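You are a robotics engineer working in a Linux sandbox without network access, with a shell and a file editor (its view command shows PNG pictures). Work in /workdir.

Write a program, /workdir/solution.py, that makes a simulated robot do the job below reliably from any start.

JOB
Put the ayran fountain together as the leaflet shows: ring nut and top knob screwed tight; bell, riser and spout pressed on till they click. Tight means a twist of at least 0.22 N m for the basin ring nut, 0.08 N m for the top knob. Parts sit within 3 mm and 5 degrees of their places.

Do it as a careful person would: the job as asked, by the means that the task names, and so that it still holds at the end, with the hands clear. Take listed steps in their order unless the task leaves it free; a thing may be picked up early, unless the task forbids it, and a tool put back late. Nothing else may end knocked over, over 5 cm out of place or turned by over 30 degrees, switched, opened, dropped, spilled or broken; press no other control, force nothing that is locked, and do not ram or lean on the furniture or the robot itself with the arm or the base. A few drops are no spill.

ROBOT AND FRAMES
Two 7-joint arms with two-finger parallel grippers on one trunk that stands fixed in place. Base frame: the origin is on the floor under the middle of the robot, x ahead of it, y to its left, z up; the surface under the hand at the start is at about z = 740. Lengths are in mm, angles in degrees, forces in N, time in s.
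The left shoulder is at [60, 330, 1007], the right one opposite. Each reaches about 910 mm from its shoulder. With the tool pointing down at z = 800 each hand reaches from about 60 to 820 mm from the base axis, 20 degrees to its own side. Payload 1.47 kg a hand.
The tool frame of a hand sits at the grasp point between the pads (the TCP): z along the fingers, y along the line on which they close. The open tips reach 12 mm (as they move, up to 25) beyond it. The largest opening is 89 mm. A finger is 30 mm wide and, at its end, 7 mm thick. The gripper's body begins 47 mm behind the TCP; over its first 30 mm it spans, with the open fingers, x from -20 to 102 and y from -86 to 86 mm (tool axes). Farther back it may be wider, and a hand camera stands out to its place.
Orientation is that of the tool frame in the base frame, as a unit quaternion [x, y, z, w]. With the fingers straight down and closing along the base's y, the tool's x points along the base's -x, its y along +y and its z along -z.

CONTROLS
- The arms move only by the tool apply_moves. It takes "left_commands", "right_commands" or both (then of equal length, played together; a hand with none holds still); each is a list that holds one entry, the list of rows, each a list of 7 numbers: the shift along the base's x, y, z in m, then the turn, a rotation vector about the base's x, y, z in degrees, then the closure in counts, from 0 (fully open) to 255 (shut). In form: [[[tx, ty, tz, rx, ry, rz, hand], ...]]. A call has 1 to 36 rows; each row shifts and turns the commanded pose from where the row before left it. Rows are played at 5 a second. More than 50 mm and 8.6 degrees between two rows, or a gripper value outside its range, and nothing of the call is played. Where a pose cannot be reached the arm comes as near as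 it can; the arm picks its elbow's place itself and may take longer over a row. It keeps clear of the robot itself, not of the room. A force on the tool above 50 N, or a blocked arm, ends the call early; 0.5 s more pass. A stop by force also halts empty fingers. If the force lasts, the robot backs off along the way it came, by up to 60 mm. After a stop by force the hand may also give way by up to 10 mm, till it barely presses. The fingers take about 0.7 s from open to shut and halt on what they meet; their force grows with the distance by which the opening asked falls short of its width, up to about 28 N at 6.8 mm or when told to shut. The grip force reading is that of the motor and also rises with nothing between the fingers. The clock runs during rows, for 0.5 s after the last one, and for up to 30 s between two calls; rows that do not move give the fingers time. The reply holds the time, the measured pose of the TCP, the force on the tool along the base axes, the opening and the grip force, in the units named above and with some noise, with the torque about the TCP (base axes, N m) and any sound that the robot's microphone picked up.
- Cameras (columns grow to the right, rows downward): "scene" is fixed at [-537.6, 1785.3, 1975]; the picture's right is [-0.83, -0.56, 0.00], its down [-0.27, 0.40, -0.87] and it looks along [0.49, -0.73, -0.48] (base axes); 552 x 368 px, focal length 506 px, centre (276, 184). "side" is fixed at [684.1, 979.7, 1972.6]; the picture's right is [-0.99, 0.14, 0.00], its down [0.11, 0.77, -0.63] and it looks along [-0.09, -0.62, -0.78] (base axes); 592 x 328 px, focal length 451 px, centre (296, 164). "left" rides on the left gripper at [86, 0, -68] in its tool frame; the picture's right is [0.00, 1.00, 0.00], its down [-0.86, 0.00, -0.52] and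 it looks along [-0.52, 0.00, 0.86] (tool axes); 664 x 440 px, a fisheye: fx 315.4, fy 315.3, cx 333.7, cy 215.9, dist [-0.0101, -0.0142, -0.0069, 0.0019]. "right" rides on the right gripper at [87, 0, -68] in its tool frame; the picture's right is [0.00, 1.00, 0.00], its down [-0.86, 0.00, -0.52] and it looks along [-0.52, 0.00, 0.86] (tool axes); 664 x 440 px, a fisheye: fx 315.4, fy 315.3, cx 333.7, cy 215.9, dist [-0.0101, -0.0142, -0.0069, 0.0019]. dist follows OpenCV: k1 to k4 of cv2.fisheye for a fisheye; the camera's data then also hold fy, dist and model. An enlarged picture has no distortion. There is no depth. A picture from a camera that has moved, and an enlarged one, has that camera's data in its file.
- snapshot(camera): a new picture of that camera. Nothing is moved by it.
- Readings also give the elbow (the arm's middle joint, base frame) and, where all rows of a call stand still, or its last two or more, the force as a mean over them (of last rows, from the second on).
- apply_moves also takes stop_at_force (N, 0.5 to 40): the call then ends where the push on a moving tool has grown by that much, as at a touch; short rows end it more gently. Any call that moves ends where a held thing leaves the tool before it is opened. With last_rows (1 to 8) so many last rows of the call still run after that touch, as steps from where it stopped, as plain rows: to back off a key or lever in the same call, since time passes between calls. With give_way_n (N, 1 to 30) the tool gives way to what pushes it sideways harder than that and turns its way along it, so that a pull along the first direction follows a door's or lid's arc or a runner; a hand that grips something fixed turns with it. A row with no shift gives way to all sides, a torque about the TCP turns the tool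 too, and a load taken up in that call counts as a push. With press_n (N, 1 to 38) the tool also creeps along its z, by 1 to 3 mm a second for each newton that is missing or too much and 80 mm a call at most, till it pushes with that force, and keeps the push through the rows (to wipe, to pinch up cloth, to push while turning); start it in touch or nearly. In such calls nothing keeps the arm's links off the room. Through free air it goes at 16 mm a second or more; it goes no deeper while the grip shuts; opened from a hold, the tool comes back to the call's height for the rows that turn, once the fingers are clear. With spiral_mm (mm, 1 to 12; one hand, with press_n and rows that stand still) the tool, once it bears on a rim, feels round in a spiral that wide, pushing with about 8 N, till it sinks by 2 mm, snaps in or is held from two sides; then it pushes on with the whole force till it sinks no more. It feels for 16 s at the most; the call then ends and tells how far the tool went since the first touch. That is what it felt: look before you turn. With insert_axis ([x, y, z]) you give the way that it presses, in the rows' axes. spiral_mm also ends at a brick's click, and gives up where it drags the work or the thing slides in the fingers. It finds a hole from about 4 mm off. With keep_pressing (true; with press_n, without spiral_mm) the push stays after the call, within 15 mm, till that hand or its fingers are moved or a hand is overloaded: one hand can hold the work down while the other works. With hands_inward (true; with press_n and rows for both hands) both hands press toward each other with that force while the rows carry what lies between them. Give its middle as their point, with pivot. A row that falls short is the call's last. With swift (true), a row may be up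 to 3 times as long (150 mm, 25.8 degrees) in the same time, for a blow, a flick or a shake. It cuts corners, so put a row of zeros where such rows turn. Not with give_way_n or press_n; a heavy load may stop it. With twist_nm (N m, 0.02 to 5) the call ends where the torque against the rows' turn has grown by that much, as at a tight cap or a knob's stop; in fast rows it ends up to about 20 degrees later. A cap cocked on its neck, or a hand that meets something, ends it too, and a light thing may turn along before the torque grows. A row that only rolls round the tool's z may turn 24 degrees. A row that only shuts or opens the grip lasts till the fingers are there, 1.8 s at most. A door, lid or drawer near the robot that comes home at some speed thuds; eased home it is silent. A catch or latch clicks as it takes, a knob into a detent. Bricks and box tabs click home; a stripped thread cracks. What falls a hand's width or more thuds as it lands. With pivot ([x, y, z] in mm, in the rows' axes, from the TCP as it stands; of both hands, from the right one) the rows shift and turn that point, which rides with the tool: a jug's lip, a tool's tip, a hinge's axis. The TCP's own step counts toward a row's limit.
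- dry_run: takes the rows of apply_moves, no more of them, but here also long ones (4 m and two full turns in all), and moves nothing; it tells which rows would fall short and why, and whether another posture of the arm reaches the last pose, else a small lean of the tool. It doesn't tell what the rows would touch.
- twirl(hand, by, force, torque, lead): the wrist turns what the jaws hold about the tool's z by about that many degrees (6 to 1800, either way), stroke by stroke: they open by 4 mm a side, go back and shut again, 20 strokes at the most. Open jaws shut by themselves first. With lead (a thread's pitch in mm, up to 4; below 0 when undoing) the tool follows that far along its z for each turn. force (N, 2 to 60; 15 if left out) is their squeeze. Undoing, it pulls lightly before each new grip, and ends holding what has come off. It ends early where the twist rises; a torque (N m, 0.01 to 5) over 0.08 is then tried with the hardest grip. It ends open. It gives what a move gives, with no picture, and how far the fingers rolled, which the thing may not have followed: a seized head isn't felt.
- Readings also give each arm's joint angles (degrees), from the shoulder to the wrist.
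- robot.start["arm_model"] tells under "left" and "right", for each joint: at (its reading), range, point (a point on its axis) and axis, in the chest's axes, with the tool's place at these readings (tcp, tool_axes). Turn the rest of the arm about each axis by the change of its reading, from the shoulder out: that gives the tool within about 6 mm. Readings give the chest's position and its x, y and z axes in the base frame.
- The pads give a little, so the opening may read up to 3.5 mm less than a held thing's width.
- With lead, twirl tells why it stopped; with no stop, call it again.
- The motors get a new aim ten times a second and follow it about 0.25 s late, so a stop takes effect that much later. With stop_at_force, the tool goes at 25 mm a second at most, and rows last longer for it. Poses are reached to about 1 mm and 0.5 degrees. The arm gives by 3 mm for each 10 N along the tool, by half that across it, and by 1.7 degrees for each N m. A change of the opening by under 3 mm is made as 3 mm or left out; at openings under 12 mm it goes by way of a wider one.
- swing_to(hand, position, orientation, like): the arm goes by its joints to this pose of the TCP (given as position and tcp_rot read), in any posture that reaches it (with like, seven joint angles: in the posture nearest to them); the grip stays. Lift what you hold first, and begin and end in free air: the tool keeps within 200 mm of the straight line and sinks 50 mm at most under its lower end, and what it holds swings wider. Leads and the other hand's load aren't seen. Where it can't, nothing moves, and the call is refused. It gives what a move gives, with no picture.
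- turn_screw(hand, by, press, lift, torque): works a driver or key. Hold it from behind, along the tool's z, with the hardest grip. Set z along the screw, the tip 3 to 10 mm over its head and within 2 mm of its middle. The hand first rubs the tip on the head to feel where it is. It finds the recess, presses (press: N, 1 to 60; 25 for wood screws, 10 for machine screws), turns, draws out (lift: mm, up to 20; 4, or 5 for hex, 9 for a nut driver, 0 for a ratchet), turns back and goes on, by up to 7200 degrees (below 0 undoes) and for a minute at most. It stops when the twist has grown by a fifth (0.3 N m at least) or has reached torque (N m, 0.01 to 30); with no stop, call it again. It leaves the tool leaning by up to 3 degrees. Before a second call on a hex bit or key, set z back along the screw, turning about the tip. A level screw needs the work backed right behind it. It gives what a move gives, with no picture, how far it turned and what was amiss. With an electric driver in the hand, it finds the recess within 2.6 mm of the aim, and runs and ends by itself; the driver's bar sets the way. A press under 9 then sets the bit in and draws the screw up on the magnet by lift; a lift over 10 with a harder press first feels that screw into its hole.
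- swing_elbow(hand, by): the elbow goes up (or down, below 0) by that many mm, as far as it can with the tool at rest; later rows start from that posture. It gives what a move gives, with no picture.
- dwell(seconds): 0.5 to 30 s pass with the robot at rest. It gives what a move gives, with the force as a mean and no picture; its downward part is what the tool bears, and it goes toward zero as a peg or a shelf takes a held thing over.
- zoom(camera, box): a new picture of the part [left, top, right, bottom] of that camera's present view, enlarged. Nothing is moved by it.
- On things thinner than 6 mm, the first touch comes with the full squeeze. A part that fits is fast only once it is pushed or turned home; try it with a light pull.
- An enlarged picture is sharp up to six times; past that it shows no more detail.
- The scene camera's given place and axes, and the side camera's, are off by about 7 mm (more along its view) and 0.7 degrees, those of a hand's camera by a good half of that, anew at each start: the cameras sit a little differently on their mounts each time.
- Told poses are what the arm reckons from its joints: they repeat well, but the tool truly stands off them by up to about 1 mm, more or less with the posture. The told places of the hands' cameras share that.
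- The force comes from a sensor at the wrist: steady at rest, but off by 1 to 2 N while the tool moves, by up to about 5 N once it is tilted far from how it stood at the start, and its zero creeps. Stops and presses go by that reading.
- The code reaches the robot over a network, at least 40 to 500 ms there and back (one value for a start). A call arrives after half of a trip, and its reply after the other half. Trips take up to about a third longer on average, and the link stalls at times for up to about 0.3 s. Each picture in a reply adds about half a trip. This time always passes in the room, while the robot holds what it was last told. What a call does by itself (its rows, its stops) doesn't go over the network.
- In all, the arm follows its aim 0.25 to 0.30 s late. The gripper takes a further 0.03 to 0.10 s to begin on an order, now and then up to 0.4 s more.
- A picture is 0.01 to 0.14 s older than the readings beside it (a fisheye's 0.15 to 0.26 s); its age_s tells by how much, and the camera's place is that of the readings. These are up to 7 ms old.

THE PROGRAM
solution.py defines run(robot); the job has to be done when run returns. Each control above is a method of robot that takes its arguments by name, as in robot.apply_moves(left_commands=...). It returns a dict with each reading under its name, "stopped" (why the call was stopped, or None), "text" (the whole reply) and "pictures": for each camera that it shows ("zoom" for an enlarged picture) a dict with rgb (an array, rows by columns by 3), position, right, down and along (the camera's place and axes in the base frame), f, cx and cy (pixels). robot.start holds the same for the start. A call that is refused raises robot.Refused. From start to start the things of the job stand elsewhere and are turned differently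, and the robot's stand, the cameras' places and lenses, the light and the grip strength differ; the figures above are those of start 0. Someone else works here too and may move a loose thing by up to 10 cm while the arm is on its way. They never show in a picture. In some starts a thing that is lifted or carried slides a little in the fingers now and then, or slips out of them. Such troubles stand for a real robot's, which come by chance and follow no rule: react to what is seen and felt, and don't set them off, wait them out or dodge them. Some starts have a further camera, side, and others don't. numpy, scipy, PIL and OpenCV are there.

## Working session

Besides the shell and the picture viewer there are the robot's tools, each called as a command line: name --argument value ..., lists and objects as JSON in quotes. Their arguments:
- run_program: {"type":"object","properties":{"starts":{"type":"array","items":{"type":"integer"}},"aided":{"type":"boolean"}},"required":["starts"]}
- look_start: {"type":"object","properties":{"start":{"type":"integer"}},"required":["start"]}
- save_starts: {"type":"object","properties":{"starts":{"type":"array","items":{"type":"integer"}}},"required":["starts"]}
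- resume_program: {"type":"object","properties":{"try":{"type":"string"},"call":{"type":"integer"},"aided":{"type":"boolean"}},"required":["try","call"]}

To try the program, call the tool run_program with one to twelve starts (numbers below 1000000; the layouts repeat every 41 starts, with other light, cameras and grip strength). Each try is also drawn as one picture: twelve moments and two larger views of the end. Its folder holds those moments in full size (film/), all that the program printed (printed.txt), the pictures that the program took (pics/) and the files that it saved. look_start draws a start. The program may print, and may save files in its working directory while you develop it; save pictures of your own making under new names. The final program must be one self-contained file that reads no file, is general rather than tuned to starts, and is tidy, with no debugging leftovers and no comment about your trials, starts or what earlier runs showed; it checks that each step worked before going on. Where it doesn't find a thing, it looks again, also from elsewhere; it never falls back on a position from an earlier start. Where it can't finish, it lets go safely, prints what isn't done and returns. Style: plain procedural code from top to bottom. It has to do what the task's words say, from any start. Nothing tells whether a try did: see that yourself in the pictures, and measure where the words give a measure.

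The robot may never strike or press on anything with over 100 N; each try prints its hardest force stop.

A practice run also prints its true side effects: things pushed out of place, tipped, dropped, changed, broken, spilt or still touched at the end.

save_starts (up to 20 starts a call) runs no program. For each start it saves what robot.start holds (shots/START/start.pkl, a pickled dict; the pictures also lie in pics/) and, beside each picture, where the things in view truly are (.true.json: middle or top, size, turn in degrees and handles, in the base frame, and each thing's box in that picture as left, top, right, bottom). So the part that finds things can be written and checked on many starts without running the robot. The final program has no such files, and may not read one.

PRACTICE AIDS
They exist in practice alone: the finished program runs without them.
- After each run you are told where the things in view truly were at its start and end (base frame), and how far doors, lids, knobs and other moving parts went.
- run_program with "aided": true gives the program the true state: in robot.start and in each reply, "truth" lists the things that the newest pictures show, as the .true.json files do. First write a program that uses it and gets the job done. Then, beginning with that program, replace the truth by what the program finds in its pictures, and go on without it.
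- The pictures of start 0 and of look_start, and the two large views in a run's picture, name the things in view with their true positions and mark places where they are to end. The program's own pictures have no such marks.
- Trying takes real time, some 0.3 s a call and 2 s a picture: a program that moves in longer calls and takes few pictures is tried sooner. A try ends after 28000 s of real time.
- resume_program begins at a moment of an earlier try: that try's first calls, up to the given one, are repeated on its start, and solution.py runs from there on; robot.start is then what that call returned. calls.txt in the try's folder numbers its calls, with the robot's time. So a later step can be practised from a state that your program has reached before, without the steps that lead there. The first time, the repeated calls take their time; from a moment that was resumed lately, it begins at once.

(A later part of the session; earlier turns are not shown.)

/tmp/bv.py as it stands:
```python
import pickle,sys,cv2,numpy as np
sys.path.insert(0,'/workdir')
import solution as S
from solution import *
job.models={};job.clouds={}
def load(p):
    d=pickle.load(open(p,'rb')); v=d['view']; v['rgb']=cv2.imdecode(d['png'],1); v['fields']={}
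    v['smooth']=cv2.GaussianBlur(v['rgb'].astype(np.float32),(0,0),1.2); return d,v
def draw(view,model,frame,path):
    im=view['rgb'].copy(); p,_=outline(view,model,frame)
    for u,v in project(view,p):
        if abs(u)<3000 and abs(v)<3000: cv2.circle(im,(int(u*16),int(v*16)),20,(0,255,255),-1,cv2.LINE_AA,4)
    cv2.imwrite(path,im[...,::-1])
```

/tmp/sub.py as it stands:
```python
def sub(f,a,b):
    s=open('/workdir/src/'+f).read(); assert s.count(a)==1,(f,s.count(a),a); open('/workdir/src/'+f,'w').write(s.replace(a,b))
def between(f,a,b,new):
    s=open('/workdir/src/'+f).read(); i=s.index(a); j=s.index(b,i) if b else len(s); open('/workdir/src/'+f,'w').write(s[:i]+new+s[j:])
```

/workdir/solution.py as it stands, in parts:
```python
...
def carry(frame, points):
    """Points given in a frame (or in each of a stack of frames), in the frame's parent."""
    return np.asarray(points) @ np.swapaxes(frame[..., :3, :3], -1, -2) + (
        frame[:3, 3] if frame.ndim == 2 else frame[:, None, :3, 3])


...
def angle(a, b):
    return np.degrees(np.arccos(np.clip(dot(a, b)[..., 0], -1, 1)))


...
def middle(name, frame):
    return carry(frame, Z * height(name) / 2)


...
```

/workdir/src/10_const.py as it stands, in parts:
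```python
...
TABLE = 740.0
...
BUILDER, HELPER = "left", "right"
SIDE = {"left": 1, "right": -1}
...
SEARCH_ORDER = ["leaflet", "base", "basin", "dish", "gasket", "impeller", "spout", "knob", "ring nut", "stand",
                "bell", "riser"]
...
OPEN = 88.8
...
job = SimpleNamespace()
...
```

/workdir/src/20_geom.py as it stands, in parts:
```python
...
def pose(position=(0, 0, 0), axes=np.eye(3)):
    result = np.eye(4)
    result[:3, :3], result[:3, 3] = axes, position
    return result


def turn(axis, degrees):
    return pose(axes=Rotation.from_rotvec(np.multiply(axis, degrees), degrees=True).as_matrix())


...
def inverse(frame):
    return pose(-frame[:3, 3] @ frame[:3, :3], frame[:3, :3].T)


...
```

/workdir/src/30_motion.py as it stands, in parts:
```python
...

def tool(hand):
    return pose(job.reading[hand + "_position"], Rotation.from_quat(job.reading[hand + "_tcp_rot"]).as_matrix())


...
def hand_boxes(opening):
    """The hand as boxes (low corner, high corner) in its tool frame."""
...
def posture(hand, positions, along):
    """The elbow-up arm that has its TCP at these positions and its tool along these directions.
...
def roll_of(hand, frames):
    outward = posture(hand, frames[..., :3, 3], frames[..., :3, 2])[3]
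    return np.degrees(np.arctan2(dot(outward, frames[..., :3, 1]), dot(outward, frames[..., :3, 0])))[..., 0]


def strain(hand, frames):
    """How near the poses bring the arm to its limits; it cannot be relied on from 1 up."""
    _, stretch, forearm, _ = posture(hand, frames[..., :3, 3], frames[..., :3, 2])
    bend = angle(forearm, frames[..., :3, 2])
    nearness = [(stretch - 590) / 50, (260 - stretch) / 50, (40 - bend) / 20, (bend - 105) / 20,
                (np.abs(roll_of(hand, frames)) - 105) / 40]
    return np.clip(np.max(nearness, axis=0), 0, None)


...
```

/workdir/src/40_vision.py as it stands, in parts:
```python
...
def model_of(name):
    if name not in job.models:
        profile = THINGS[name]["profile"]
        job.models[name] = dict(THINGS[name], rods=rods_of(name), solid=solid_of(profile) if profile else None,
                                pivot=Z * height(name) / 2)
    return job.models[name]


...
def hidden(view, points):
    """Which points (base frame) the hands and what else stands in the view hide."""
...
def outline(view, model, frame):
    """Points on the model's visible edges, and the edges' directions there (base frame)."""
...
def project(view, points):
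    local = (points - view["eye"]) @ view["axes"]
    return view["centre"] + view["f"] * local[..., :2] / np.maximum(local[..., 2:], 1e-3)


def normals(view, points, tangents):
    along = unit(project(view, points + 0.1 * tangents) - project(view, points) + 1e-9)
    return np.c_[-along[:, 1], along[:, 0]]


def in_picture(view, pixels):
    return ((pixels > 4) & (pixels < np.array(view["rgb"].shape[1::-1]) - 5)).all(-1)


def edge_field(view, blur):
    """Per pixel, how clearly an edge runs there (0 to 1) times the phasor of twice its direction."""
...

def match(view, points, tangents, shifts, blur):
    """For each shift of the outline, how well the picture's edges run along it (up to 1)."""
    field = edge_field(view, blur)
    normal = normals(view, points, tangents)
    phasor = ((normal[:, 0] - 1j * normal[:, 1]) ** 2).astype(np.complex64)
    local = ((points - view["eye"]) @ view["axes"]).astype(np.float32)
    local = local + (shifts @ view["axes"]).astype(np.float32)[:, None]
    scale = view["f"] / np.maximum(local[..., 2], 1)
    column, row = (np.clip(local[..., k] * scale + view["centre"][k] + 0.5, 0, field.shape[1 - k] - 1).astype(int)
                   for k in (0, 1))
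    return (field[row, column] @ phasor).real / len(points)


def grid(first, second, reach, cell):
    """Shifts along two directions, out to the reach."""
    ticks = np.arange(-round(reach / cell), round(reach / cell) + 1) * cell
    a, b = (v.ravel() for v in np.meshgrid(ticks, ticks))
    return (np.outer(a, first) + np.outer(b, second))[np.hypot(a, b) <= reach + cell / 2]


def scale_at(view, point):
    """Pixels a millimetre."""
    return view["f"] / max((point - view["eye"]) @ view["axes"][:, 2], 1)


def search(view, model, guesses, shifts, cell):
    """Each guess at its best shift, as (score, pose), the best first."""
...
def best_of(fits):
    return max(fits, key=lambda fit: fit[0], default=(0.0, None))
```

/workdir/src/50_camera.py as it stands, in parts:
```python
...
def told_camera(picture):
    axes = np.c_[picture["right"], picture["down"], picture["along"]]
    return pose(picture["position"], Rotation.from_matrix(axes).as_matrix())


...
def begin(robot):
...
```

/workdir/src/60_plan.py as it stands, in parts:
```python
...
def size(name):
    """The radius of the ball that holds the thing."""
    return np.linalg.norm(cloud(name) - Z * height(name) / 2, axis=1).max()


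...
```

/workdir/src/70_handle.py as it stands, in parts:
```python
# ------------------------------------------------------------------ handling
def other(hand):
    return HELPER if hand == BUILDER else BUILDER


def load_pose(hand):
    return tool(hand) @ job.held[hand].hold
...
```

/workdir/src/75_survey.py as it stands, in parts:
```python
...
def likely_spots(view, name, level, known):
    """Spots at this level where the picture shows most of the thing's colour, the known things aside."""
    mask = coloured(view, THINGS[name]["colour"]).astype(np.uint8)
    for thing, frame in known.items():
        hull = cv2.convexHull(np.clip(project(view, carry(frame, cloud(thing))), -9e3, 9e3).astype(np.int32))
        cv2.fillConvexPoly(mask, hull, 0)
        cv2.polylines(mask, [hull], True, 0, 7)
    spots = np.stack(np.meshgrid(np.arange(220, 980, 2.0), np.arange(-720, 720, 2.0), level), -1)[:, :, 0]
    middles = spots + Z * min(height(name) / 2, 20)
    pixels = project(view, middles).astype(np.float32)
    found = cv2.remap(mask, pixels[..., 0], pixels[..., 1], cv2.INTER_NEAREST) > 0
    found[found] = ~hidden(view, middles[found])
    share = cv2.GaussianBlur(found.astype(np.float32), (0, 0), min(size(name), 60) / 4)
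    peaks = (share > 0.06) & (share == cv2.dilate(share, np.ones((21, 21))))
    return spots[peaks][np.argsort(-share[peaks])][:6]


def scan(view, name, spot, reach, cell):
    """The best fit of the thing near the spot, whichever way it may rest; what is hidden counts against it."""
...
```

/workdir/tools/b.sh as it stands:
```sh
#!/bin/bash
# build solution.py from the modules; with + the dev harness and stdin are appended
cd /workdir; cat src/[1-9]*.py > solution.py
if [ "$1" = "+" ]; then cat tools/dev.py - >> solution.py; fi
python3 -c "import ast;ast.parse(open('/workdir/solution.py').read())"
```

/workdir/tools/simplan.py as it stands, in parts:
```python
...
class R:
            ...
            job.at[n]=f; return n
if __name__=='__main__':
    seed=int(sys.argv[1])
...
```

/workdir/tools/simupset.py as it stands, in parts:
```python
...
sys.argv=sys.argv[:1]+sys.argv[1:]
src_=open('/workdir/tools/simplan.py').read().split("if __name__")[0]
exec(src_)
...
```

View /tmp/m.png

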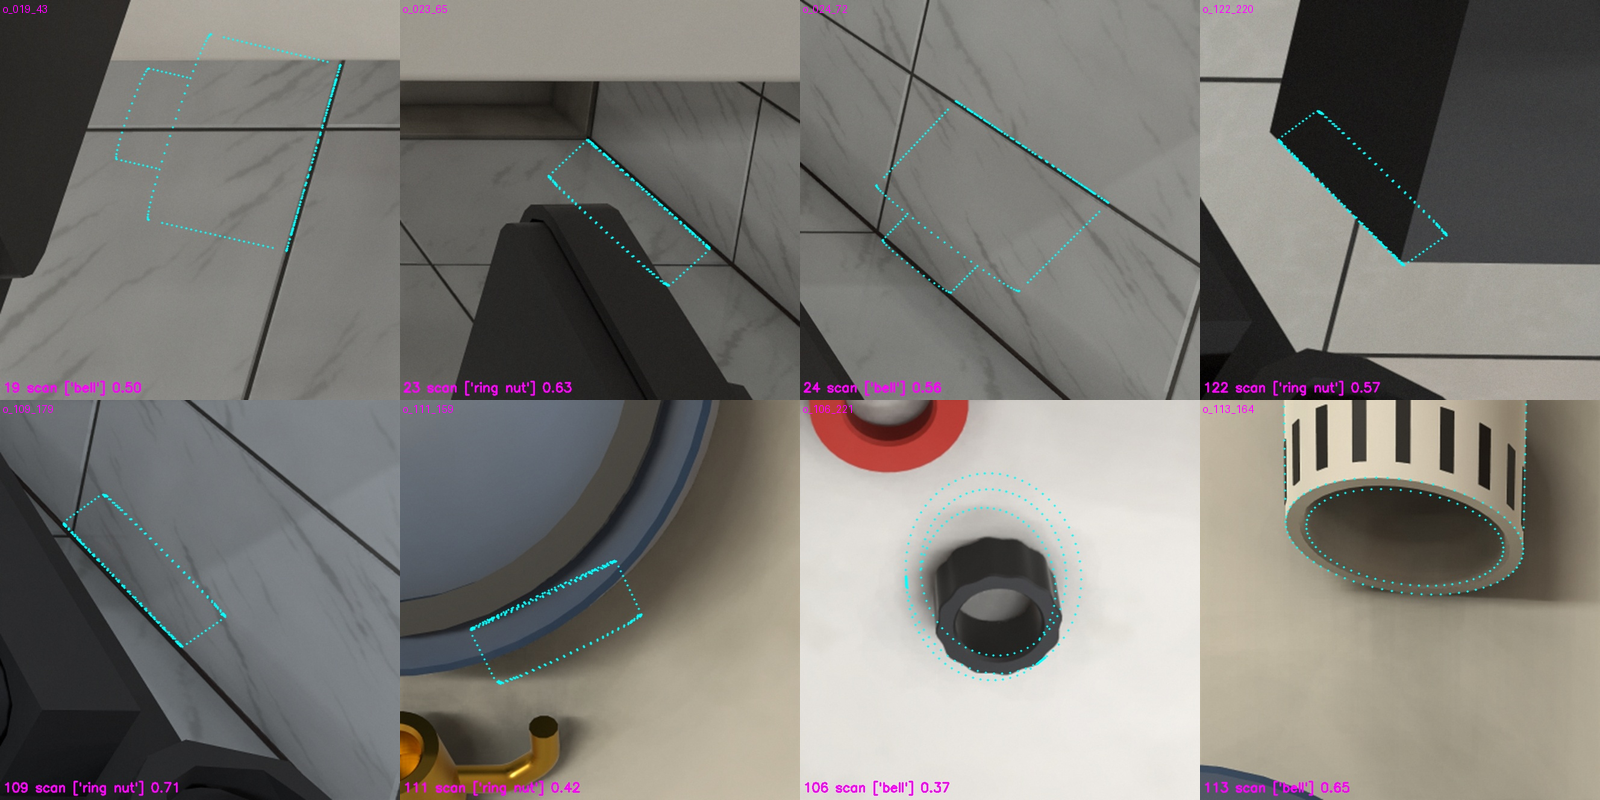

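```bash
cd /workdir; cp solution.py /tmp/old_sol.py; python3 - <<'E'
exec(open('/tmp/sub.py').read())
between('40_vision.py','def match(view','def grid(','''def match(view, points, tangents, shifts, blur):
    """For each shift of the outline, how well the picture's edges run along it (up to 1); crowded points count less."""
    field = edge_field(view, blur)
    normal = normals(view, points, tangents)
    flat = project(view, points) / scale_at(view, points.mean(0))
    weight = 1 / np.exp(-((flat[:, None] - flat) ** 2).sum(2) / 5).sum(1)
    phasor = (weight / weight.sum() * (normal[:, 0] - 1j * normal[:, 1]) ** 2).astype(np.complex64)
    local = ((points - view["eye"]) @ view["axes"]).astype(np.float32)
    local = local + (shifts @ view["axes"]).astype(np.float32)[:, None]
    scale = view["f"] / np.maximum(local[..., 2], 1)
    column, row = (np.clip(local[..., k] * scale + view["centre"][k] + 0.5, 0, field.shape[1 - k] - 1).astype(int)
                   for k in (0, 1))
    return (field[row, column] @ phasor).real


''')
E
tools/b.sh; cat > /tmp/t_w.py <<'E'
exec(open('/tmp/bv.py').read())
import glob,collections,re
part=int(sys.argv[1]); out=[]
files=sorted(glob.glob('/workdir/runs/041_start*/v_*.pkl'))
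best={}
for p in sorted(glob.glob('/workdir/runs/047_start*/v_*.pkl')):
    d=pickle.load(open(p,'rb')); k=p.rsplit('_',1)[0]
    if k not in best or d['score']>best[k][0]: best[k]=(d['score'],p)
files+= [v[1] for v in best.values()]
for p in files[part::2]:
    d,view=load(p)
    if len(d['name'])!=1 or d['name'][0] in('shaft','impeller') and '041_' in p or d['score']<0.25: continue
    name=d['name'][0]; model=model_of(name)
    if name=='gasket' and d['who']=='look_in_hand': continue
    pts,tg=outline(view,model,d['found']); seen=in_picture(view,project(view,pts))
    if seen.sum()<20: continue
    sc=match(view,pts[seen],tg[seen],np.zeros((1,3)),0.15*scale_at(view,carry(d['found'],model['pivot'])))[0]*min(1,2*seen.mean())
    out.append((p,name,d['who'],d['score'],float(sc),middle(name,d['found']),angle(d['found'][:3,2],Z)))
pickle.dump(out,open('/tmp/w%d.pkl'%part,'wb'))
E
(OMP_NUM_THREADS=1 python3 /tmp/t_w.py 0 & OMP_NUM_THREADS=1 python3 /tmp/t_w.py 1; wait); python3 - <<'E'
import pickle,collections,numpy as np
o=pickle.load(open('/tmp/w0.pkl','rb'))+pickle.load(open('/tmp/w1.pkl','rb'))
st=collections.defaultdict(list)
for p,n,w,a,b,m,t in o:
    if a>0.5 and not(n in('ring nut','bell') and 80<t<100 and w=='scan'): st[w,n].append((a,b))
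    elif n in('ring nut','bell') and 80<t<100 and w=='scan' and a>.4: print('false?',p[14:],n,'%.2f -> %.2f'%(a,b))
for k,v in sorted(st.items()):
    v=np.array(v); print(k,len(v),'min %.2f -> %.2f'%tuple(v.min(0)),'med %.2f -> %.2f'%tuple(np.median(v,0)))
E
```

```text
false? 047_start1/v_019_43.pkl bell 0.50 -> 0.22
false? 047_start1/v_023_65.pkl ring nut 0.63 -> 0.41
false? 047_start1/v_093_158.pkl bell 0.47 -> 0.25
false? 047_start1/v_097_177.pkl ring nut 0.63 -> 0.44
false? 047_start1/v_128_283.pkl bell 0.52 -> 0.24
false? 047_start1/v_132_302.pkl ring nut 0.63 -> 0.43
false? 047_start1/v_169_447.pkl bell 0.53 -> 0.27
false? 047_start12/v_025_79.pkl ring nut 0.49 -> 0.38
false? 047_start12/v_149_291.pkl ring nut 0.50 -> 0.36
false? 047_start12/v_157_314.pkl ring nut 0.59 -> 0.38
false? 047_start17/v_109_179.pkl ring nut 0.71 -> 0.51
false? 047_start17/v_144_294.pkl ring nut 0.63 -> 0.44
false? 047_start17/v_179_403.pkl ring nut 0.58 -> 0.48
false? 047_start5/v_111_159.pkl ring nut 0.42 -> 0.34
false? 047_start5/v_113_164.pkl bell 0.65 -> 0.67
false? 047_start1/v_024_72.pkl bell 0.56 -> 0.33
false? 047_start1/v_098_184.pkl bell 0.54 -> 0.28
false? 047_start1/v_133_309.pkl bell 0.54 -> 0.27
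false? 047_start1/v_164_419.pkl bell 0.51 -> 0.26
false? 047_start1/v_168_443.pkl ring nut 0.64 -> 0.45
false? 047_start12/v_114_200.pkl ring nut 0.51 -> 0.39
false? 047_start12/v_122_220.pkl ring nut 0.57 -> 0.39
false? 047_start12/v_184_379.pkl ring nut 0.50 -> 0.38
false? 047_start17/v_024_80.pkl ring nut 0.63 -> 0.44
('check_seat', 'basin') 12 min 0.86 -> 0.84 med 0.89 -> 0.86
('check_seat', 'bell') 11 min 0.82 -> 0.81 med 0.85 -> 0.83
('check_seat', 'dish') 11 min 0.77 -> 0.73 med 0.86 -> 0.84
('check_seat', 'gasket') 12 min 0.94 -> 0.94 med 0.95 -> 0.96
('check_seat', 'knob') 11 min 0.58 -> 0.41 med 0.70 -> 0.46
('check_seat', 'ring nut') 12 min 0.78 -> 0.48 med 0.84 -> 0.65
('check_seat', 'riser') 11 min 0.83 -> 0.82 med 0.87 -> 0.86
('check_seat', 'spout') 10 min 0.60 -> 0.58 med 0.85 -> 0.83
('hand_over', 'knob') 10 min 0.82 -> 0.51 med 0.84 -> 0.69
('hand_over', 'riser') 11 min 0.85 -> 0.83 med 0.87 -> 0.84
('hand_over', 'spout') 10 min 0.55 -> 0.51 med 0.88 -> 0.89
('look_at_host', 'base') 47 min 0.68 -> 0.70 med 0.81 -> 0.80
('look_at_host', 'bell') 11 min 0.84 -> 0.84 med 0.86 -> 0.85
('look_at_host', 'riser') 21 min 0.57 -> 0.57 med 0.75 -> 0.78
('look_at_host', 'spout') 9 min 0.58 -> 0.55 med 0.83 -> 0.83
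('look_closely', 'base') 16 min 0.58 -> 0.53 med 0.86 -> 0.84
('look_closely', 'basin') 12 min 0.81 -> 0.75 med 0.89 -> 0.86
('look_closely', 'bell') 27 min 0.67 -> 0.63 med 0.76 -> 0.75
('look_closely', 'dish') 25 min 0.76 -> 0.73 med 0.86 -> 0.85
('look_closely', 'gasket') 13 min 0.93 -> 0.94 med 0.96 -> 0.96
('look_closely', 'impeller') 6 min 0.78 -> 0.81 med 0.81 -> 0.82
('look_closely', 'knob') 37 min 0.60 -> 0.46 med 0.78 -> 0.75
('look_closely', 'ring nut') 21 min 0.67 -> 0.42 med 0.79 -> 0.58
('look_closely', 'riser') 19 min 0.56 -> 0.58 med 0.72 -> 0.73
('look_closely', 'spout') 21 min 0.54 -> 0.59 med 0.84 -> 0.85
('look_in_hand', 'basin') 12 min 0.50 -> 0.41 med 0.65 -> 0.58
('look_in_hand', 'bell') 33 min 0.64 -> 0.66 med 0.84 -> 0.84
('look_in_hand', 'dish') 43 min 0.75 -> 0.74 med 0.81 -> 0.79
('look_in_hand', 'knob') 70 min 0.65 -> 0.41 med 0.83 -> 0.71
('look_in_hand', 'ring nut') 28 min 0.67 -> 0.42 med 0.75 -> 0.55
('look_in_hand', 'riser') 54 min 0.54 -> 0.47 med 0.77 -> 0.73
('look_in_hand', 'spout') 47 min 0.51 -> 0.52 med 0.79 -> 0.79
('scan', 'base') 37 min 0.55 -> 0.55 med 0.83 -> 0.82
('scan', 'basin') 68 min 0.54 -> 0.54 med 0.67 -> 0.67
('scan', 'bell') 43 min 0.72 -> 0.68 med 0.83 -> 0.83
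('scan', 'dish') 48 min 0.51 -> 0.55 med 0.76 -> 0.75
('scan', 'gasket') 36 min 0.91 -> 0.92 med 0.96 -> 0.96
('scan', 'impeller') 18 min 0.76 -> 0.78 med 0.79 -> 0.82
('scan', 'knob') 51 min 0.53 -> 0.56 med 0.66 -> 0.73
('scan', 'leaflet') 64 min 0.68 -> 0.68 med 0.83 -> 0.83
('scan', 'ring nut') 27 min 0.56 -> 0.47 med 0.80 -> 0.60
('scan', 'riser') 47 min 0.51 -> 0.50 med 0.75 -> 0.78
('scan', 'spout') 51 min 0.54 -> 0.59 med 0.78 -> 0.82
('scan', 'stand') 64 min 0.74 -> 0.72 med 0.90 -> 0.88
```

```bash
cd /workdir; ls runs/047_start1/pics | head -30; ls runs/047_start1/pics | wc -l; cat runs/047_start1/pics/$(ls runs/047_start1/pics | grep zoom | grep json | sed -n 3p); head -12 runs/047_start1/calls.txt | cut -c1-200; du -sh runs
```

```text
000_left.json
000_left.png
000_right.json
000_right.png
000_scene.json
000_scene.png
001_zoom.json
001_zoom.png
002_zoom.json
002_zoom.png
013_zoom.json
013_zoom.png
014_zoom.json
014_zoom.png
015_zoom.json
015_zoom.png
016_zoom.json
016_zoom.png
017_zoom.json
017_zoom.png
018_zoom.json
018_zoom.png
020_zoom.json
020_zoom.png
021_zoom.json
021_zoom.png
023_zoom.json
023_zoom.png
024_zoom.json
024_zoom.png
218
{"position": [571.9, -80.5, 1155.5], "right": [1.0, 0.0054, -0.0025], "down": [0.0058, -0.9648, 0.2626], "along": [-0.001, -0.2627, -0.9648], "f": 273.8, "cx": 318.8, "cy": 415.9, "age_s": 0.171}1 0.1 s zoom
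2 0.5 s zoom
3 4.3 s swing_to
4 5.2 s apply_moves
5 6.7 s apply_moves
6 10.7 s swing_to
7 11.5 s apply_moves
8 14.2 s swing_to
9 20.2 s apply_moves
10 20.4 s zoom
11 21.8 s zoom
12 22.2 s zoom
6.1G	runs
```

```bash
cd /workdir; cat > /tmp/t_wide.py <<'E'
import sys,re,json,glob,pickle,time,cv2
exec(open('/workdir/tools/simplan.py').read().split("if __name__")[0])
def wides(run):
    out=[]
    for p in sorted(glob.glob('/workdir/runs/%s/pics/*_zoom.json'%run)):
        j=json.load(open(p))
        if j['f']<300 and j['position'][2]>1100: out.append((int(p.split('/')[-1][:3]),p,j))
    return out
def view_of(p,j):
    rgb=np.ascontiguousarray(cv2.imread(p[:-4]+'png')[...,::-1]); cam=told_camera(j)
    hand='left' if j['along'][1]>0 else 'right'
    return dict(rgb=rgb,smooth=cv2.GaussianBlur(rgb.astype(np.float32),(0,0),1.2),fields={},eye=cam[:3,3],axes=cam[:3,:3],f=j['f'],
        hands=[(cam@inverse(job.told_mount[hand]),hand_boxes(OPEN)[:-1])],centre=np.array([j['cx'],j['cy']])-.5,screens=[])
runs=sorted(r.split('/')[-1] for r in glob.glob('/workdir/runs/04[17]_*'))
names=sys.argv[2].split(','); names=[n.replace('_',' ') for n in names]
for run in runs[int(sys.argv[1])::2]:
    s=int(run.split('start')[1]); load(s%41)
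    log=open('/workdir/runs/%s/log.txt'%run).read()
    cuts=[int(x) for x in re.findall(r'>> survey call (\d+)',log)]+[9999]
    for n,p,j in wides(run):
        k=sum(n>c for c in cuts)
        at={nm:middle(nm,f) for nm,f in job.at.items()}; known=dict(job.at)
        if k==2 and run.startswith('047'):
            for m in list(re.finditer(r'TRUE (.*?) \[(.*?)\] tilt',log))[:5]: at[m[1]]=np.array(m[2].split(','),float); known.pop(m[1],None)
        elif k>1: continue
        v=view_of(p,j)
        for name in names:
            c=at[name][None]; vis=in_picture(v,project(v,c))[0] and not hidden(v,c)[0]
            kn={t:f for t,f in known.items() if SEARCH_ORDER.index(t)<SEARCH_ORDER.index(name) and in_picture(v,project(v,middle(t,f)[None]))[0]}
            t=time.process_time(); spots=likely_spots(v,name,TABLE,kn)
            fits=[scan(v,name,spot,10+0.4*size(name),2) for spot in spots]
            sc,f=best_of(fits); err=np.linalg.norm((middle(name,f)-c[0])[:2]) if f is not None else 999
            false=max([s_ for s_,f_ in fits if f_ is not None and np.linalg.norm((middle(name,f_)-c[0])[:2])>25],default=0)
            print(run,n,name.replace(' ','_'),int(vis),len(spots),'%.2f %.0f %.2f %.1f'%(sc,err,false,time.process_time()-t),flush=True)
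E
cat > /tmp/wsum.py <<'E'
import sys,collections,numpy as np
st=collections.defaultdict(list)
for f in sys.argv[1:]:
    for l in open(f):
        a=l.split()
        try: st[a[2]].append((a[0],a[1],*map(float,a[3:])))
        except: print(l)
for n,v in st.items():
    q=np.array([x[2:] for x in v]); vis=q[:,0]>0; ok=q[:,3]<12
    print(n,'visible %d found %d'%(vis.sum(),(vis&ok).sum()),'true score min %.2f med %.2f'%(q[vis&ok,2].min(),np.median(q[vis&ok,2])),'false max %.2f p90 %.2f'%(q[:,4].max(),np.percentile(q[:,4],90)),'spots %.1f t %.1f'%(q[:,1].mean(),q[:,5].mean()),'miss',[(x[0][2:],x[1],x[4],int(x[5])) for x in v if x[2] and x[5]>=12][:8])
E
w(){ (OMP_NUM_THREADS=1 python3 /tmp/t_wide.py 0 $1 > /tmp/w0.txt 2>&1 & OMP_NUM_THREADS=1 python3 /tmp/t_wide.py 1 $1 > /tmp/w1.txt 2>&1; wait); python3 /tmp/wsum.py /tmp/w0.txt /tmp/w1.txt; }; time w ring_nut,bell
```

```text
ring_nut visible 78 found 59 true score min 0.64 med 0.80 false max 0.84 p90 0.71 spots 5.9 t 1.5 miss [('1_start115', '2', 0.62, 257), ('1_start115', '28', 0.79, 12), ('1_start57', '1', 0.79, 290), ('1_start78', '1', 0.46, 373), ('1_start78', '2', 0.63, 208), ('1_start84', '2', 0.84, 14), ('7_start0', '171', 0.68, 396), ('7_start12', '2', 0.6, 543)]
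bell visible 98 found 85 true score min 0.53 med 0.72 false max 0.82 p90 0.63 spots 6.0 t 3.7 miss [('1_start115', '1', 0.68, 119), ('1_start57', '2', 0.56, 559), ('1_start67', '2', 0.53, 184), ('1_start78', '2', 0.63, 12), ('7_start0', '2', 0.54, 887), ('7_start0', '134', 0.75, 14), ('7_start0', '150', 0.71, 13), ('7_start0', '171', 0.82, 319)]
real	5m30.693s
user	10m25.580s
sys	0m1.044s
```

```bash
cd /workdir; for s in 0 5 8; do echo "=== $s"; awk '/^>> survey/{k++} k>=2' runs/047_start$s/log.txt | grep -E "TRUE|^>> (reloc|set_d)|^!!|staging|MISSING|look_closely|look_in|heard|short" | cut -c1-200 | head -40; done; grep -n "heard" runs/047_start0/log.txt | cut -c1-220
```

```text
=== 0
TRUE ring nut [373.0, 154.0, 748.0] tilt 0 [740.0, 756.0] believed (array([374., 153., 748.]), 0)
TRUE impeller [298.0, 134.0, 749.0] tilt 0 [740.0, 758.0] believed (array([299., 135., 749.]), 0)
TRUE bell [248.0, -157.0, 770.0] tilt 180 [740.0, 801.0] believed (array([ 250., -156.,  770.]), 180)
TRUE spout [-9.0, -890.0, 14.0] tilt 135 [-14.0, 42.0] believed None
TRUE knob [307.0, -175.0, 752.0] tilt 90 [738.0, 765.0] believed (array([ 309., -174.,  751.]), 90)
>> relocate right bell False call 142
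145 FIT look_closely ['bell'] 0.70 at [ 247.9 -156.7  800.8] moved [-2.1 -0.4  0.1] [ 0.  0. -9.]
148 FIT look_closely ['bell'] 0.69 at [ 248.2 -156.4  800.7] moved [0.3 0.3 0. ] [  0.    0.  -13.3]
153 FIT look_closely ['bell'] 0.71 at [ 248.2 -156.6  800.8] moved [ 0.  -0.2  0.1] [ 0.   0.  12.9]
158 FIT look_closely ['bell'] 0.71 at [ 248.  -156.8  801.1] moved [-0.2 -0.2  0.4] [ 0.   0.  16.8]
>> set_down right call 163
168 FIT look_in_hand ['bell'] 0.81 at [497.2  10.3 813.1] moved [-0.4  0.3 -0.3] [ 0.7 -0.4 -0.3]
168 FIT look_in_hand ['bell'] 0.83 at [497.3  10.3 813.1] moved [-0.4  0.4 -0.3] [ 0.5 -0.5 -0.9]
>> relocate left bell False call 172
178 FIT look_closely ['bell'] 0.82 at [497.3   5.4 766.4] moved [-0.9 -1.4 -0.1] [-0.  -0.   0.5]
>> set_down left call 184
186 FIT look_in_hand ['bell'] 0.84 at [489.5  25.9 784.1] moved [ 0.  -0.2  0.4] [ 0.2 -0.4 -0.3]
186 FIT look_in_hand ['bell'] 0.84 at [489.5  25.9 784.1] moved [ 0.  -0.2  0.4] [ 0.  -0.4 -0.4]
MISSING spout
TRUE ring nut [373.0, 154.0, 748.0] tilt 0 [740.0, 756.0] believed (array([374., 153., 748.]), 0)
TRUE impeller [298.0, 134.0, 749.0] tilt 0 [740.0, 758.0] believed (array([299., 135., 749.]), 0)
TRUE bell [492.0, 22.0, 770.0] tilt 0 [740.0, 801.0] believed (array([491.,  27., 770.]), 0)
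TRUE spout [-9.0, -890.0, 14.0] tilt 135 [-14.0, 42.0] believed None
TRUE knob [307.0, -175.0, 752.0] tilt 90 [738.0, 765.0] believed (array([ 309., -174.,  751.]), 90)
=== 5
TRUE ring nut [326.0, 311.0, 748.0] tilt 0 [740.0, 756.0] believed (array([327., 312., 748.]), 0)
TRUE impeller [513.0, 258.0, 749.0] tilt 0 [740.0, 758.0] believed (array([514., 258., 749.]), 0)
TRUE bell [523.0, 116.0, 767.0] tilt 90 [735.0, 799.0] believed (array([520., 116., 766.]), 90)
TRUE spout [466.0, -172.0, 754.0] tilt 135 [726.0, 782.0] believed (array([ 464., -171.,  754.]), 135)
TRUE knob [459.0, -241.0, 752.0] tilt 90 [738.0, 765.0] believed (array([ 456., -240.,  751.]), 90)
>> relocate left ring nut True call 126
129 FIT look_closely ['ring nut'] 0.75 at [324.7 310.9 739.7] moved [-1.8 -0.6 -0.1] [-0. -0.  0.]
>> set_down left call 135
139 FIT look_in_hand ['ring nut'] 0.70 at [415.7 324.3 779.7] moved [-0.1 -0.1 -0.2] [-0.2  0.   0. ]
139 FIT look_in_hand ['ring nut'] 0.70 at [415.6 324.3 779.6] moved [-0.1 -0.1 -0.1] [-0.2 -0.1  0. ]
>> relocate left bell False call 143
146 FIT look_closely ['bell'] 0.79 at [521.6  85.3 766.6] moved [ 2.4 -0.7  0.4] [-0.  0. -0.]
>> set_down left call 152
153 t357 apply l  36 [331.0, -207.3, 900.3] F [0.4, -0.2, -0.4] T [0.01, 0.0, 0.03] w 52.4 g 27.8 J [68, 42, 19, 80, -60, 90, 127] E [132, 107, 1191] | left hand out of reach, approached as far as the
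154 t358 apply l  4 [330.6, -207.4, 898.1] F [0.0, -0.1, -0.9] T [0.02, -0.04, 0.01] w 52.4 g 27.5 J [68, 42, 19, 80, -60, 90, 127] E [132, 106, 1190] | left hand out of reach, approached as far as th
!! set_down Trouble the left arm did not get there (None)
>> set_down left call 154
155 t359 apply l  7 [330.6, -207.4, 898.2] F [-0.1, 0.0, -0.5] T [0.0, -0.02, 0.0] w 52.4 g 27.8 J [68, 42, 19, 80, -60, 90, 127] E [132, 106, 1190] | left hand out of reach, approached as far as the 
!! set_down Trouble the left arm did not get there (None)
>> set_down left call 155
156 t361 apply l  7 [330.6, -207.4, 898.2] F [-0.1, 0.2, -0.6] T [-0.01, -0.03, -0.03] w 52.4 g 27.4 J [68, 42, 19, 80, -60, 90, 127] E [132, 106, 1190] | left hand out of reach, approached as far as 
!! set_down Trouble the left arm did not get there (None)
>> set_down left call 156
157 t362 apply l  7 [330.6, -207.4, 898.2] F [0.0, -0.1, -0.6] T [0.02, -0.02, 0.02] w 52.4 g 27.6 J [68, 42, 19, 80, -60, 90, 127] E [132, 106, 1190] | left hand out of reach, approached as far as th
!! set_down Trouble the left arm did not get there (None)
=== 8
TRUE ring nut [785.0, 145.0, 748.0] tilt 180 [740.0, 756.0] believed (array([785., 149., 748.]), 0)
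TRUE impeller [548.0, 175.0, 749.0] tilt 0 [740.0, 758.0] believed (array([549., 174., 749.]), 0)
TRUE bell [289.0, -231.0, 770.0] tilt 0 [740.0, 801.0] believed (array([ 289., -229.,  770.]), 0)
TRUE spout [688.0, -537.0, 754.0] tilt 135 [728.0, 780.0] believed (array([ 689., -530.,  754.]), 135)
TRUE knob [767.0, -426.0, 750.0] tilt 125 [729.0, 771.0] believed (array([ 768., -423.,  750.]), 125)
>> relocate left ring nut True call 129
132 FIT look_closely ['ring nut'] 0.79 at [785.4 145.6 740.2] moved [ 0.8 -3.5  0.1] [-0. -0.  0.]
>> set_down left call 138
140 FIT look_in_hand ['ring nut'] 0.84 at [622.3 101.6 779.5] moved [-0.1 -0.1  0.1] [0.  0.3 0. ]
140 FIT look_in_hand ['ring nut'] 0.85 at [622.3 101.6 779.5] moved [-0.2 -0.1  0.1] [0.  0.4 0. ]
>> relocate right spout False call 144
150 FIT look_closely ['spout'] 0.89 at [ 677.7 -528.6  766.7] moved [ 0.8 -3.5 -0.2] [-4.4  2.3 -3.1]
153 FIT look_closely ['spout'] 0.89 at [ 677.3 -529.   766.6] moved [-0.4 -0.3 -0.2] [ 0.  -0.   0.1]
>> set_down right call 159
162 FIT look_in_hand ['spout'] 0.71 at [ 632.7 -433.6  793.3] moved [-0.2 -0.1  0.6] [-3.8  0.7 -5.2]
162 FIT look_in_hand ['spout'] 0.68 at [ 632.3 -434.6  795.2] moved [ 0.4  0.1 -1.6] [ 0.4 -4.8  0. ]
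>> relocate right knob False call 166
170 FIT look_closely ['knob'] 0.75 at [ 759.9 -416.   757.4] moved [-0.  -1.4 -0.3] [-0.7  0.7 -1.4]
>> set_down right call 176
179 FIT look_in_hand ['knob'] 0.76 at [ 638.8 -331.7  790.6] moved [-0.3 -0.1  0.2] [ 0.  -0.1 -0. ]
179 FIT look_in_hand ['knob'] 0.75 at [ 638.8 -331.6  789.9] moved [-0.7 -0.2  0.8] [-0.1  0.6  0.1]
TRUE ring nut [623.0, 101.0, 748.0] tilt 180 [740.0, 756.0] believed (array([623., 102., 748.]), 0)
TRUE impeller [548.0, 175.0, 749.0] tilt 0 [740.0, 758.0] believed (array([549., 174., 749.]), 0)
TRUE bell [289.0, -231.0, 770.0] tilt 0 [740.0, 801.0] believed (array([ 289., -229.,  770.]), 0)
TRUE spout [688.0, -537.0, 754.0] tilt 135 [728.0, 780.0] believed (array([ 643., -418.,  754.]), 90)
TRUE knob [767.0, -426.0, 750.0] tilt 125 [729.0, 771.0] believed (array([ 643., -318.,  751.]), 90)
170:68 t149 apply l  1 [369.1, -177.8, 914.5] F [-1.9, -0.1, 1.5] T [0.14, -0.32, 0.15] w 69.9 g 0.1 J [7, 38, 46, 98, 28, 58, 19] E [263, 269, 1216] | heard: thud
187:84 t187 apply r  4 [641.1, -460.4, 918.6] F [-0.9, 1.0, 0.3] T [-0.13, -0.1, -0.1] w 70.3 g 0.1 J [-42, 53, 28, 59, 19, 95, -80] E [270, -487, 1148] | heard: thud, thud
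200:96 t220 apply r  1 [546.9, -404.9, 897.4] F [-1.0, 1.0, 0.1] T [-0.14, -0.08, -0.16] w 69.9 g 0.1 J [-40, 22, 12, 112, 49, 75, -33] E [186, -423, 1260] | heard: thud
```

```bash
cd /workdir; grep -E "^(15[1-5]) " runs/047_start5/log.txt | cut -c1-420; ls runs/047_start5/film | head -20; grep -h -o "out of reach[^/]*" runs/04[17]*/log.txt | cut -c1-150 | sed -E 's/[0-9.]+/N/g' | sort | uniq -c
```

```text
151 t347 apply l  3 [522.0, 105.9, 780.5] F [-0.4, -0.1, 0.0] T [-0.01, -0.05, 0.05] w 52.4 g 28.1 J [9, 23, 12, 124, 39, 32, 74] E [219, 295, 1256] | 
152 t349 apply l  6 [521.7, 106.4, 825.5] F [-0.1, 0.0, -0.5] T [-0.02, -0.02, 0.03] w 52.4 g 27.5 J [9, 17, 10, 124, 36, 37, 78] E [192, 299, 1272] | 
153 t357 apply l  36 [331.0, -207.3, 900.3] F [0.4, -0.2, -0.4] T [0.01, 0.0, 0.03] w 52.4 g 27.8 J [68, 42, 19, 80, -60, 90, 127] E [132, 107, 1191] | left hand out of reach, approached as far as the arm can: row 32 (row 32: the arm would meet the other arm; short by 9.0 mm and 2.0 degrees)
154 t358 apply l  4 [330.6, -207.4, 898.1] F [0.0, -0.1, -0.9] T [0.02, -0.04, 0.01] w 52.4 g 27.5 J [68, 42, 19, 80, -60, 90, 127] E [132, 106, 1190] | left hand out of reach, approached as far as the arm can: row 1 (row 1: the arm would meet the other arm; short by 19.0 mm and 0.0 degrees)
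155 t359 apply l  7 [330.6, -207.4, 898.2] F [-0.1, 0.0, -0.5] T [0.0, -0.02, 0.0] w 52.4 g 27.8 J [68, 42, 19, 80, -60, 90, 127] E [132, 106, 1190] | left hand out of reach, approached as far as the arm can: row 1 (row 1: the arm would meet the other arm; short by 14.0 mm and 0.0 degrees)
00_0s.png
01_26s.png
02_48s.png
03_73s.png
04_90s.png
05_115s.png
06_142s.png
07_178s.png
08_212s.png
09_268s.png
10_306s.png
11_362s.png
      5 out of reach, approached as far as the arm can: row N (row N: the arm would meet the other arm; short by N mm and N degrees)
```

View /workdir/runs/047_start5/film.png

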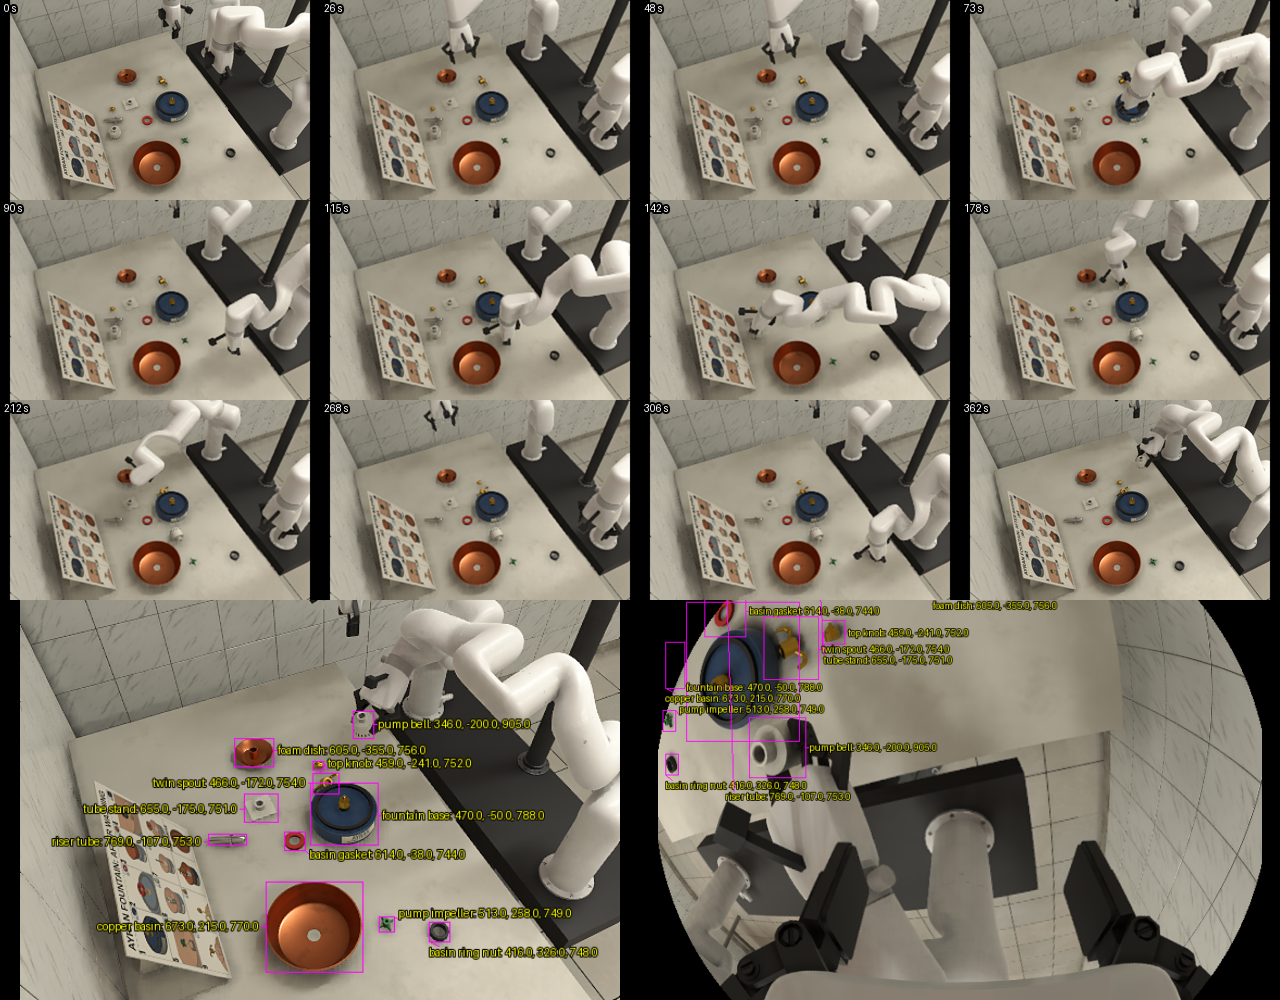

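```bash
cd /workdir; cat > /tmp/t_arm.py <<'E'
exec(open('/workdir/tools/simplan.py').read().split("if __name__")[0])
import re
begin(R); am=R.start['arm_model']
def fk(hand,J):
    m=am[hand]; T=np.eye(4); pts=[]
    for k in range(7):
        p=np.array(m['point'][k],float); a=np.array(m['axis'][k],float)
        pts.append(carry(T,p)+R.start['chest position'])
        T=T@pose(p)@turn(a,J[k]-m['at'][k])@pose(-p)
    return np.array(pts),carry(T,np.array(m['tcp'],float))+R.start['chest position']
pts,t=fk('left',[68,42,19,80,-60,90,127]); print(pts.round(),t.round())
for l in open('/workdir/runs/047_start5/log.txt'):
    if ' swing r ' in l: last=l
print(last[:260]); J=eval(re.search(r'J (\[.*?\])',last)[1]); pts,t=fk('right',J); print(pts.round(),t.round())
# closest approach of wrists in all logs
out=[]
for f in glob.glob('/workdir/runs/04[17]*/log.txt'):
    for l in open(f):
        m=re.match(r'\d+ t\d+ \w+ ([lr]) .*J (\[.*?\])',l)
        if m:
            h='left' if m[1]=='l' else 'right'; pts,t=fk(h,eval(m[2])); w=pts[5]
            out.append((round(np.hypot(w[0]-200,w[1]+360*SIDE[h])),round(np.hypot(t[0]-200,t[1]+360*SIDE[h])),w.round(),t.round(),f[14:26],'meet' in l))
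out.sort(key=lambda o:o[0]); seen=set()
for o in out[:200]:
    if o[0]//12 not in seen: seen.add(o[0]//12); print(o)
E
python3 /tmp/t_arm.py
```

```text
[[  60.  330. 1007.]
 [  60.  330. 1007.]
 [ 134.  148. 1225.]
 [ 132.  108. 1192.]
 [ 153. -227. 1088.]
 [ 153. -227. 1088.]
 [ 222. -259.  991.]] [ 329. -206.  900.]
118 t274 swing r {'to': [300.0, -390.0, 1080.0]}  [299.4, -389.9, 1080.2] F [-0.4, 0.0, -0.5] T [-0.01, -0.06, 0.0] w 88.3 g 0.0 J [0, -46, -9, 135, -6, 90, 8] E [-115, -339, 1248] | 

[[  60. -330. 1007.]
 [  60. -330. 1007.]
 [-151. -330. 1211.]
 [-115. -338. 1248.]
 [ 224. -385. 1329.]
 [ 224. -385. 1329.]
 [ 301. -392. 1233.]] [ 303. -391. 1083.]
(141, 200, array([ 153., -227., 1088.]), array([ 329., -206.,  900.]), '047_start5/l', True)
(216, 207, array([ 313.,  176., 1103.]), array([323., 193., 846.]), '041_start85/', False)
(235, 214, array([ 362.,  191., 1056.]), array([389., 259., 809.]), '041_start78/', False)
(240, 220, array([ 368.,  189., 1024.]), array([397., 261., 777.]), '041_start78/', False)
(253, 215, array([ 336.,  147., 1018.]), array([363., 220., 771.]), '041_start84/', False)
(264, 220, array([ 326.,  128., 1061.]), array([351., 200., 814.]), '041_start84/', False)
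(277, 239, array([ 338., -120., 1024.]), array([ 367., -189.,  777.]), '041_start54/', False)
(288, 425, array([ 360., -121., 1291.]), array([ 420.,    4., 1073.]), '047_start17/', False)
(301, 430, array([ 374., -114., 1181.]), array([422.,   9., 959.]), '047_start17/', False)
(314, 311, array([ 232.,   48., 1247.]), array([ 401.,  123., 1067.]), '047_start17/', False)
(324, 287, array([ 352.,   73., 1067.]), array([387., 143., 821.]), '041_start115', False)
(336, 326, array([ 441.,  126., 1049.]), array([479., 193., 802.]), '041_start85/', False)
(349, 357, array([ 260.,  -16., 1147.]), array([360., -41., 910.]), '041_start67/', False)
(362, 333, array([ 352.,  -31., 1314.]), array([ 396.,  -91., 1066.]), '041_start57/', False)
```

```bash
cd /workdir; python3 - <<'E'
exec(open('/tmp/sub.py').read())
sub('30_motion.py','''    _, stretch, forearm, _ = posture(hand, frames[..., :3, 3], frames[..., :3, 2])
    bend = angle(forearm, frames[..., :3, 2])
''','''    wrist, stretch, forearm, _ = posture(hand, frames[..., :3, 3], frames[..., :3, 2])
    bend = angle(forearm, frames[..., :3, 2])
    to_other_arm = np.linalg.norm((wrist - job.shoulder[other(hand)] - 120 * X)[..., :2], axis=-1)
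''')
sub('30_motion.py','''                (np.abs(roll_of(hand, frames)) - 105) / 40]
    return np.clip(np.max(nearness''','''                (np.abs(roll_of(hand, frames)) - 105) / 40, (240 - to_other_arm) / 60]
    return np.clip(np.max(nearness''')
sub('70_handle.py','''def other(hand):
    return HELPER if hand == BUILDER else BUILDER


''','')
sub('30_motion.py','''def tool(hand):''','''def other(hand):
    return HELPER if hand == BUILDER else BUILDER


def tool(hand):''')
sub('75_survey.py','''    share = cv2.GaussianBlur(found.astype(np.float32), (0, 0), min(size(name), 60) / 4)
    peaks = (share > 0.06) & (share == cv2.dilate(share, np.ones((21, 21))))
    return spots[peaks][np.argsort(-share[peaks])][:6]
''','''    share, around = (cv2.GaussianBlur(found.astype(np.float32), (0, 0), blur)
                     for blur in (min(size(name), 60) / 4, size(name)))
    peaks = (share - around > 0.04) & (share == cv2.dilate(share, np.ones((21, 21))))
    return spots[peaks][np.argsort((around - share)[peaks])][:6]
''')
s=open('/tmp/t_wide.py').read()
s=s.replace("if j['f']<300 and j['position'][2]>1100:","if j['f']<300 and j['position'][2]>1100 and abs(j['along'][0])<0.1:")
s=s.replace("print(run,n,name.replace","rank=sum(s_>max([a for a,b in fits if b is not None and np.linalg.norm((middle(name,b)-c[0])[:2])<13],default=-1) for s_,_ in fits); pk=np.linalg.norm(spots[:,:2]-c[0,:2],axis=1); print('R',run,n,name,int(vis),'rank',rank,'of',len(fits),'spotrank',pk.argmin() if len(pk) else -1,'%.0f'%pk.min(initial=999),'good',sum(s_>0.45 for s_,_ in fits),file=sys.stderr)\n            print(run,n,name.replace")
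open('/tmp/t_wide.py','w').write(s)
E
w(){ (OMP_NUM_THREADS=1 python3 /tmp/t_wide.py 0 $1 > /tmp/w0.txt 2>/tmp/e0.txt & OMP_NUM_THREADS=1 python3 /tmp/t_wide.py 1 $1 > /tmp/w1.txt 2>/tmp/e1.txt; wait); python3 /tmp/wsum.py /tmp/w0.txt /tmp/w1.txt; }; time w ring_nut,bell,riser,stand; cat /tmp/e0.txt /tmp/e1.txt | grep " 1 rank [1-9]"
```

```text
ring_nut visible 5 found 4 true score min 0.75 med 0.79 false max 0.67 p90 0.67 spots 6.0 t 1.6 miss [('1_start115', '28', 0.79, 12)]
bell visible 6 found 6 true score min 0.62 med 0.72 false max 0.61 p90 0.61 spots 6.0 t 3.8 miss []
riser visible 6 found 3 true score min 0.56 med 0.57 false max 0.57 p90 0.56 spots 6.0 t 1.8 miss [('1_start115', '13', 0.55, 449), ('1_start115', '28', 0.55, 13), ('1_start50', '12', 0.57, 104)]
stand visible 4 found 3 true score min 0.79 med 0.82 false max 0.52 p90 0.51 spots 6.0 t 0.8 miss [('1_start115', '28', 0.77, 14)]
R 041_start115 13 riser 1 rank 6 of 6 spotrank 0 8 good 2
R 041_start115 28 stand 1 rank 6 of 6 spotrank 1 18 good 1
R 041_start50 12 riser 1 rank 2 of 6 spotrank 0 8 good 3
real	0m40.510s
user	0m47.576s
sys	0m0.176s
```

```bash
cd /workdir; grep -v "^R " /tmp/e0.txt /tmp/e1.txt | head -20
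```

```text
/tmp/e0.txt:Traceback (most recent call last):
/tmp/e0.txt:  File "/tmp/t_wide.py", line 28, in <module>
/tmp/e0.txt:    c=at[name][None]; vis=in_picture(v,project(v,c))[0] and not hidden(v,c)[0]
/tmp/e0.txt:      ~~^^^^^^
/tmp/e0.txt:KeyError: 'stand'
/tmp/e1.txt:Traceback (most recent call last):
/tmp/e1.txt:  File "/tmp/t_wide.py", line 28, in <module>
/tmp/e1.txt:    c=at[name][None]; vis=in_picture(v,project(v,c))[0] and not hidden(v,c)[0]
/tmp/e1.txt:      ~~^^^^^^
/tmp/e1.txt:KeyError: 'stand'
```

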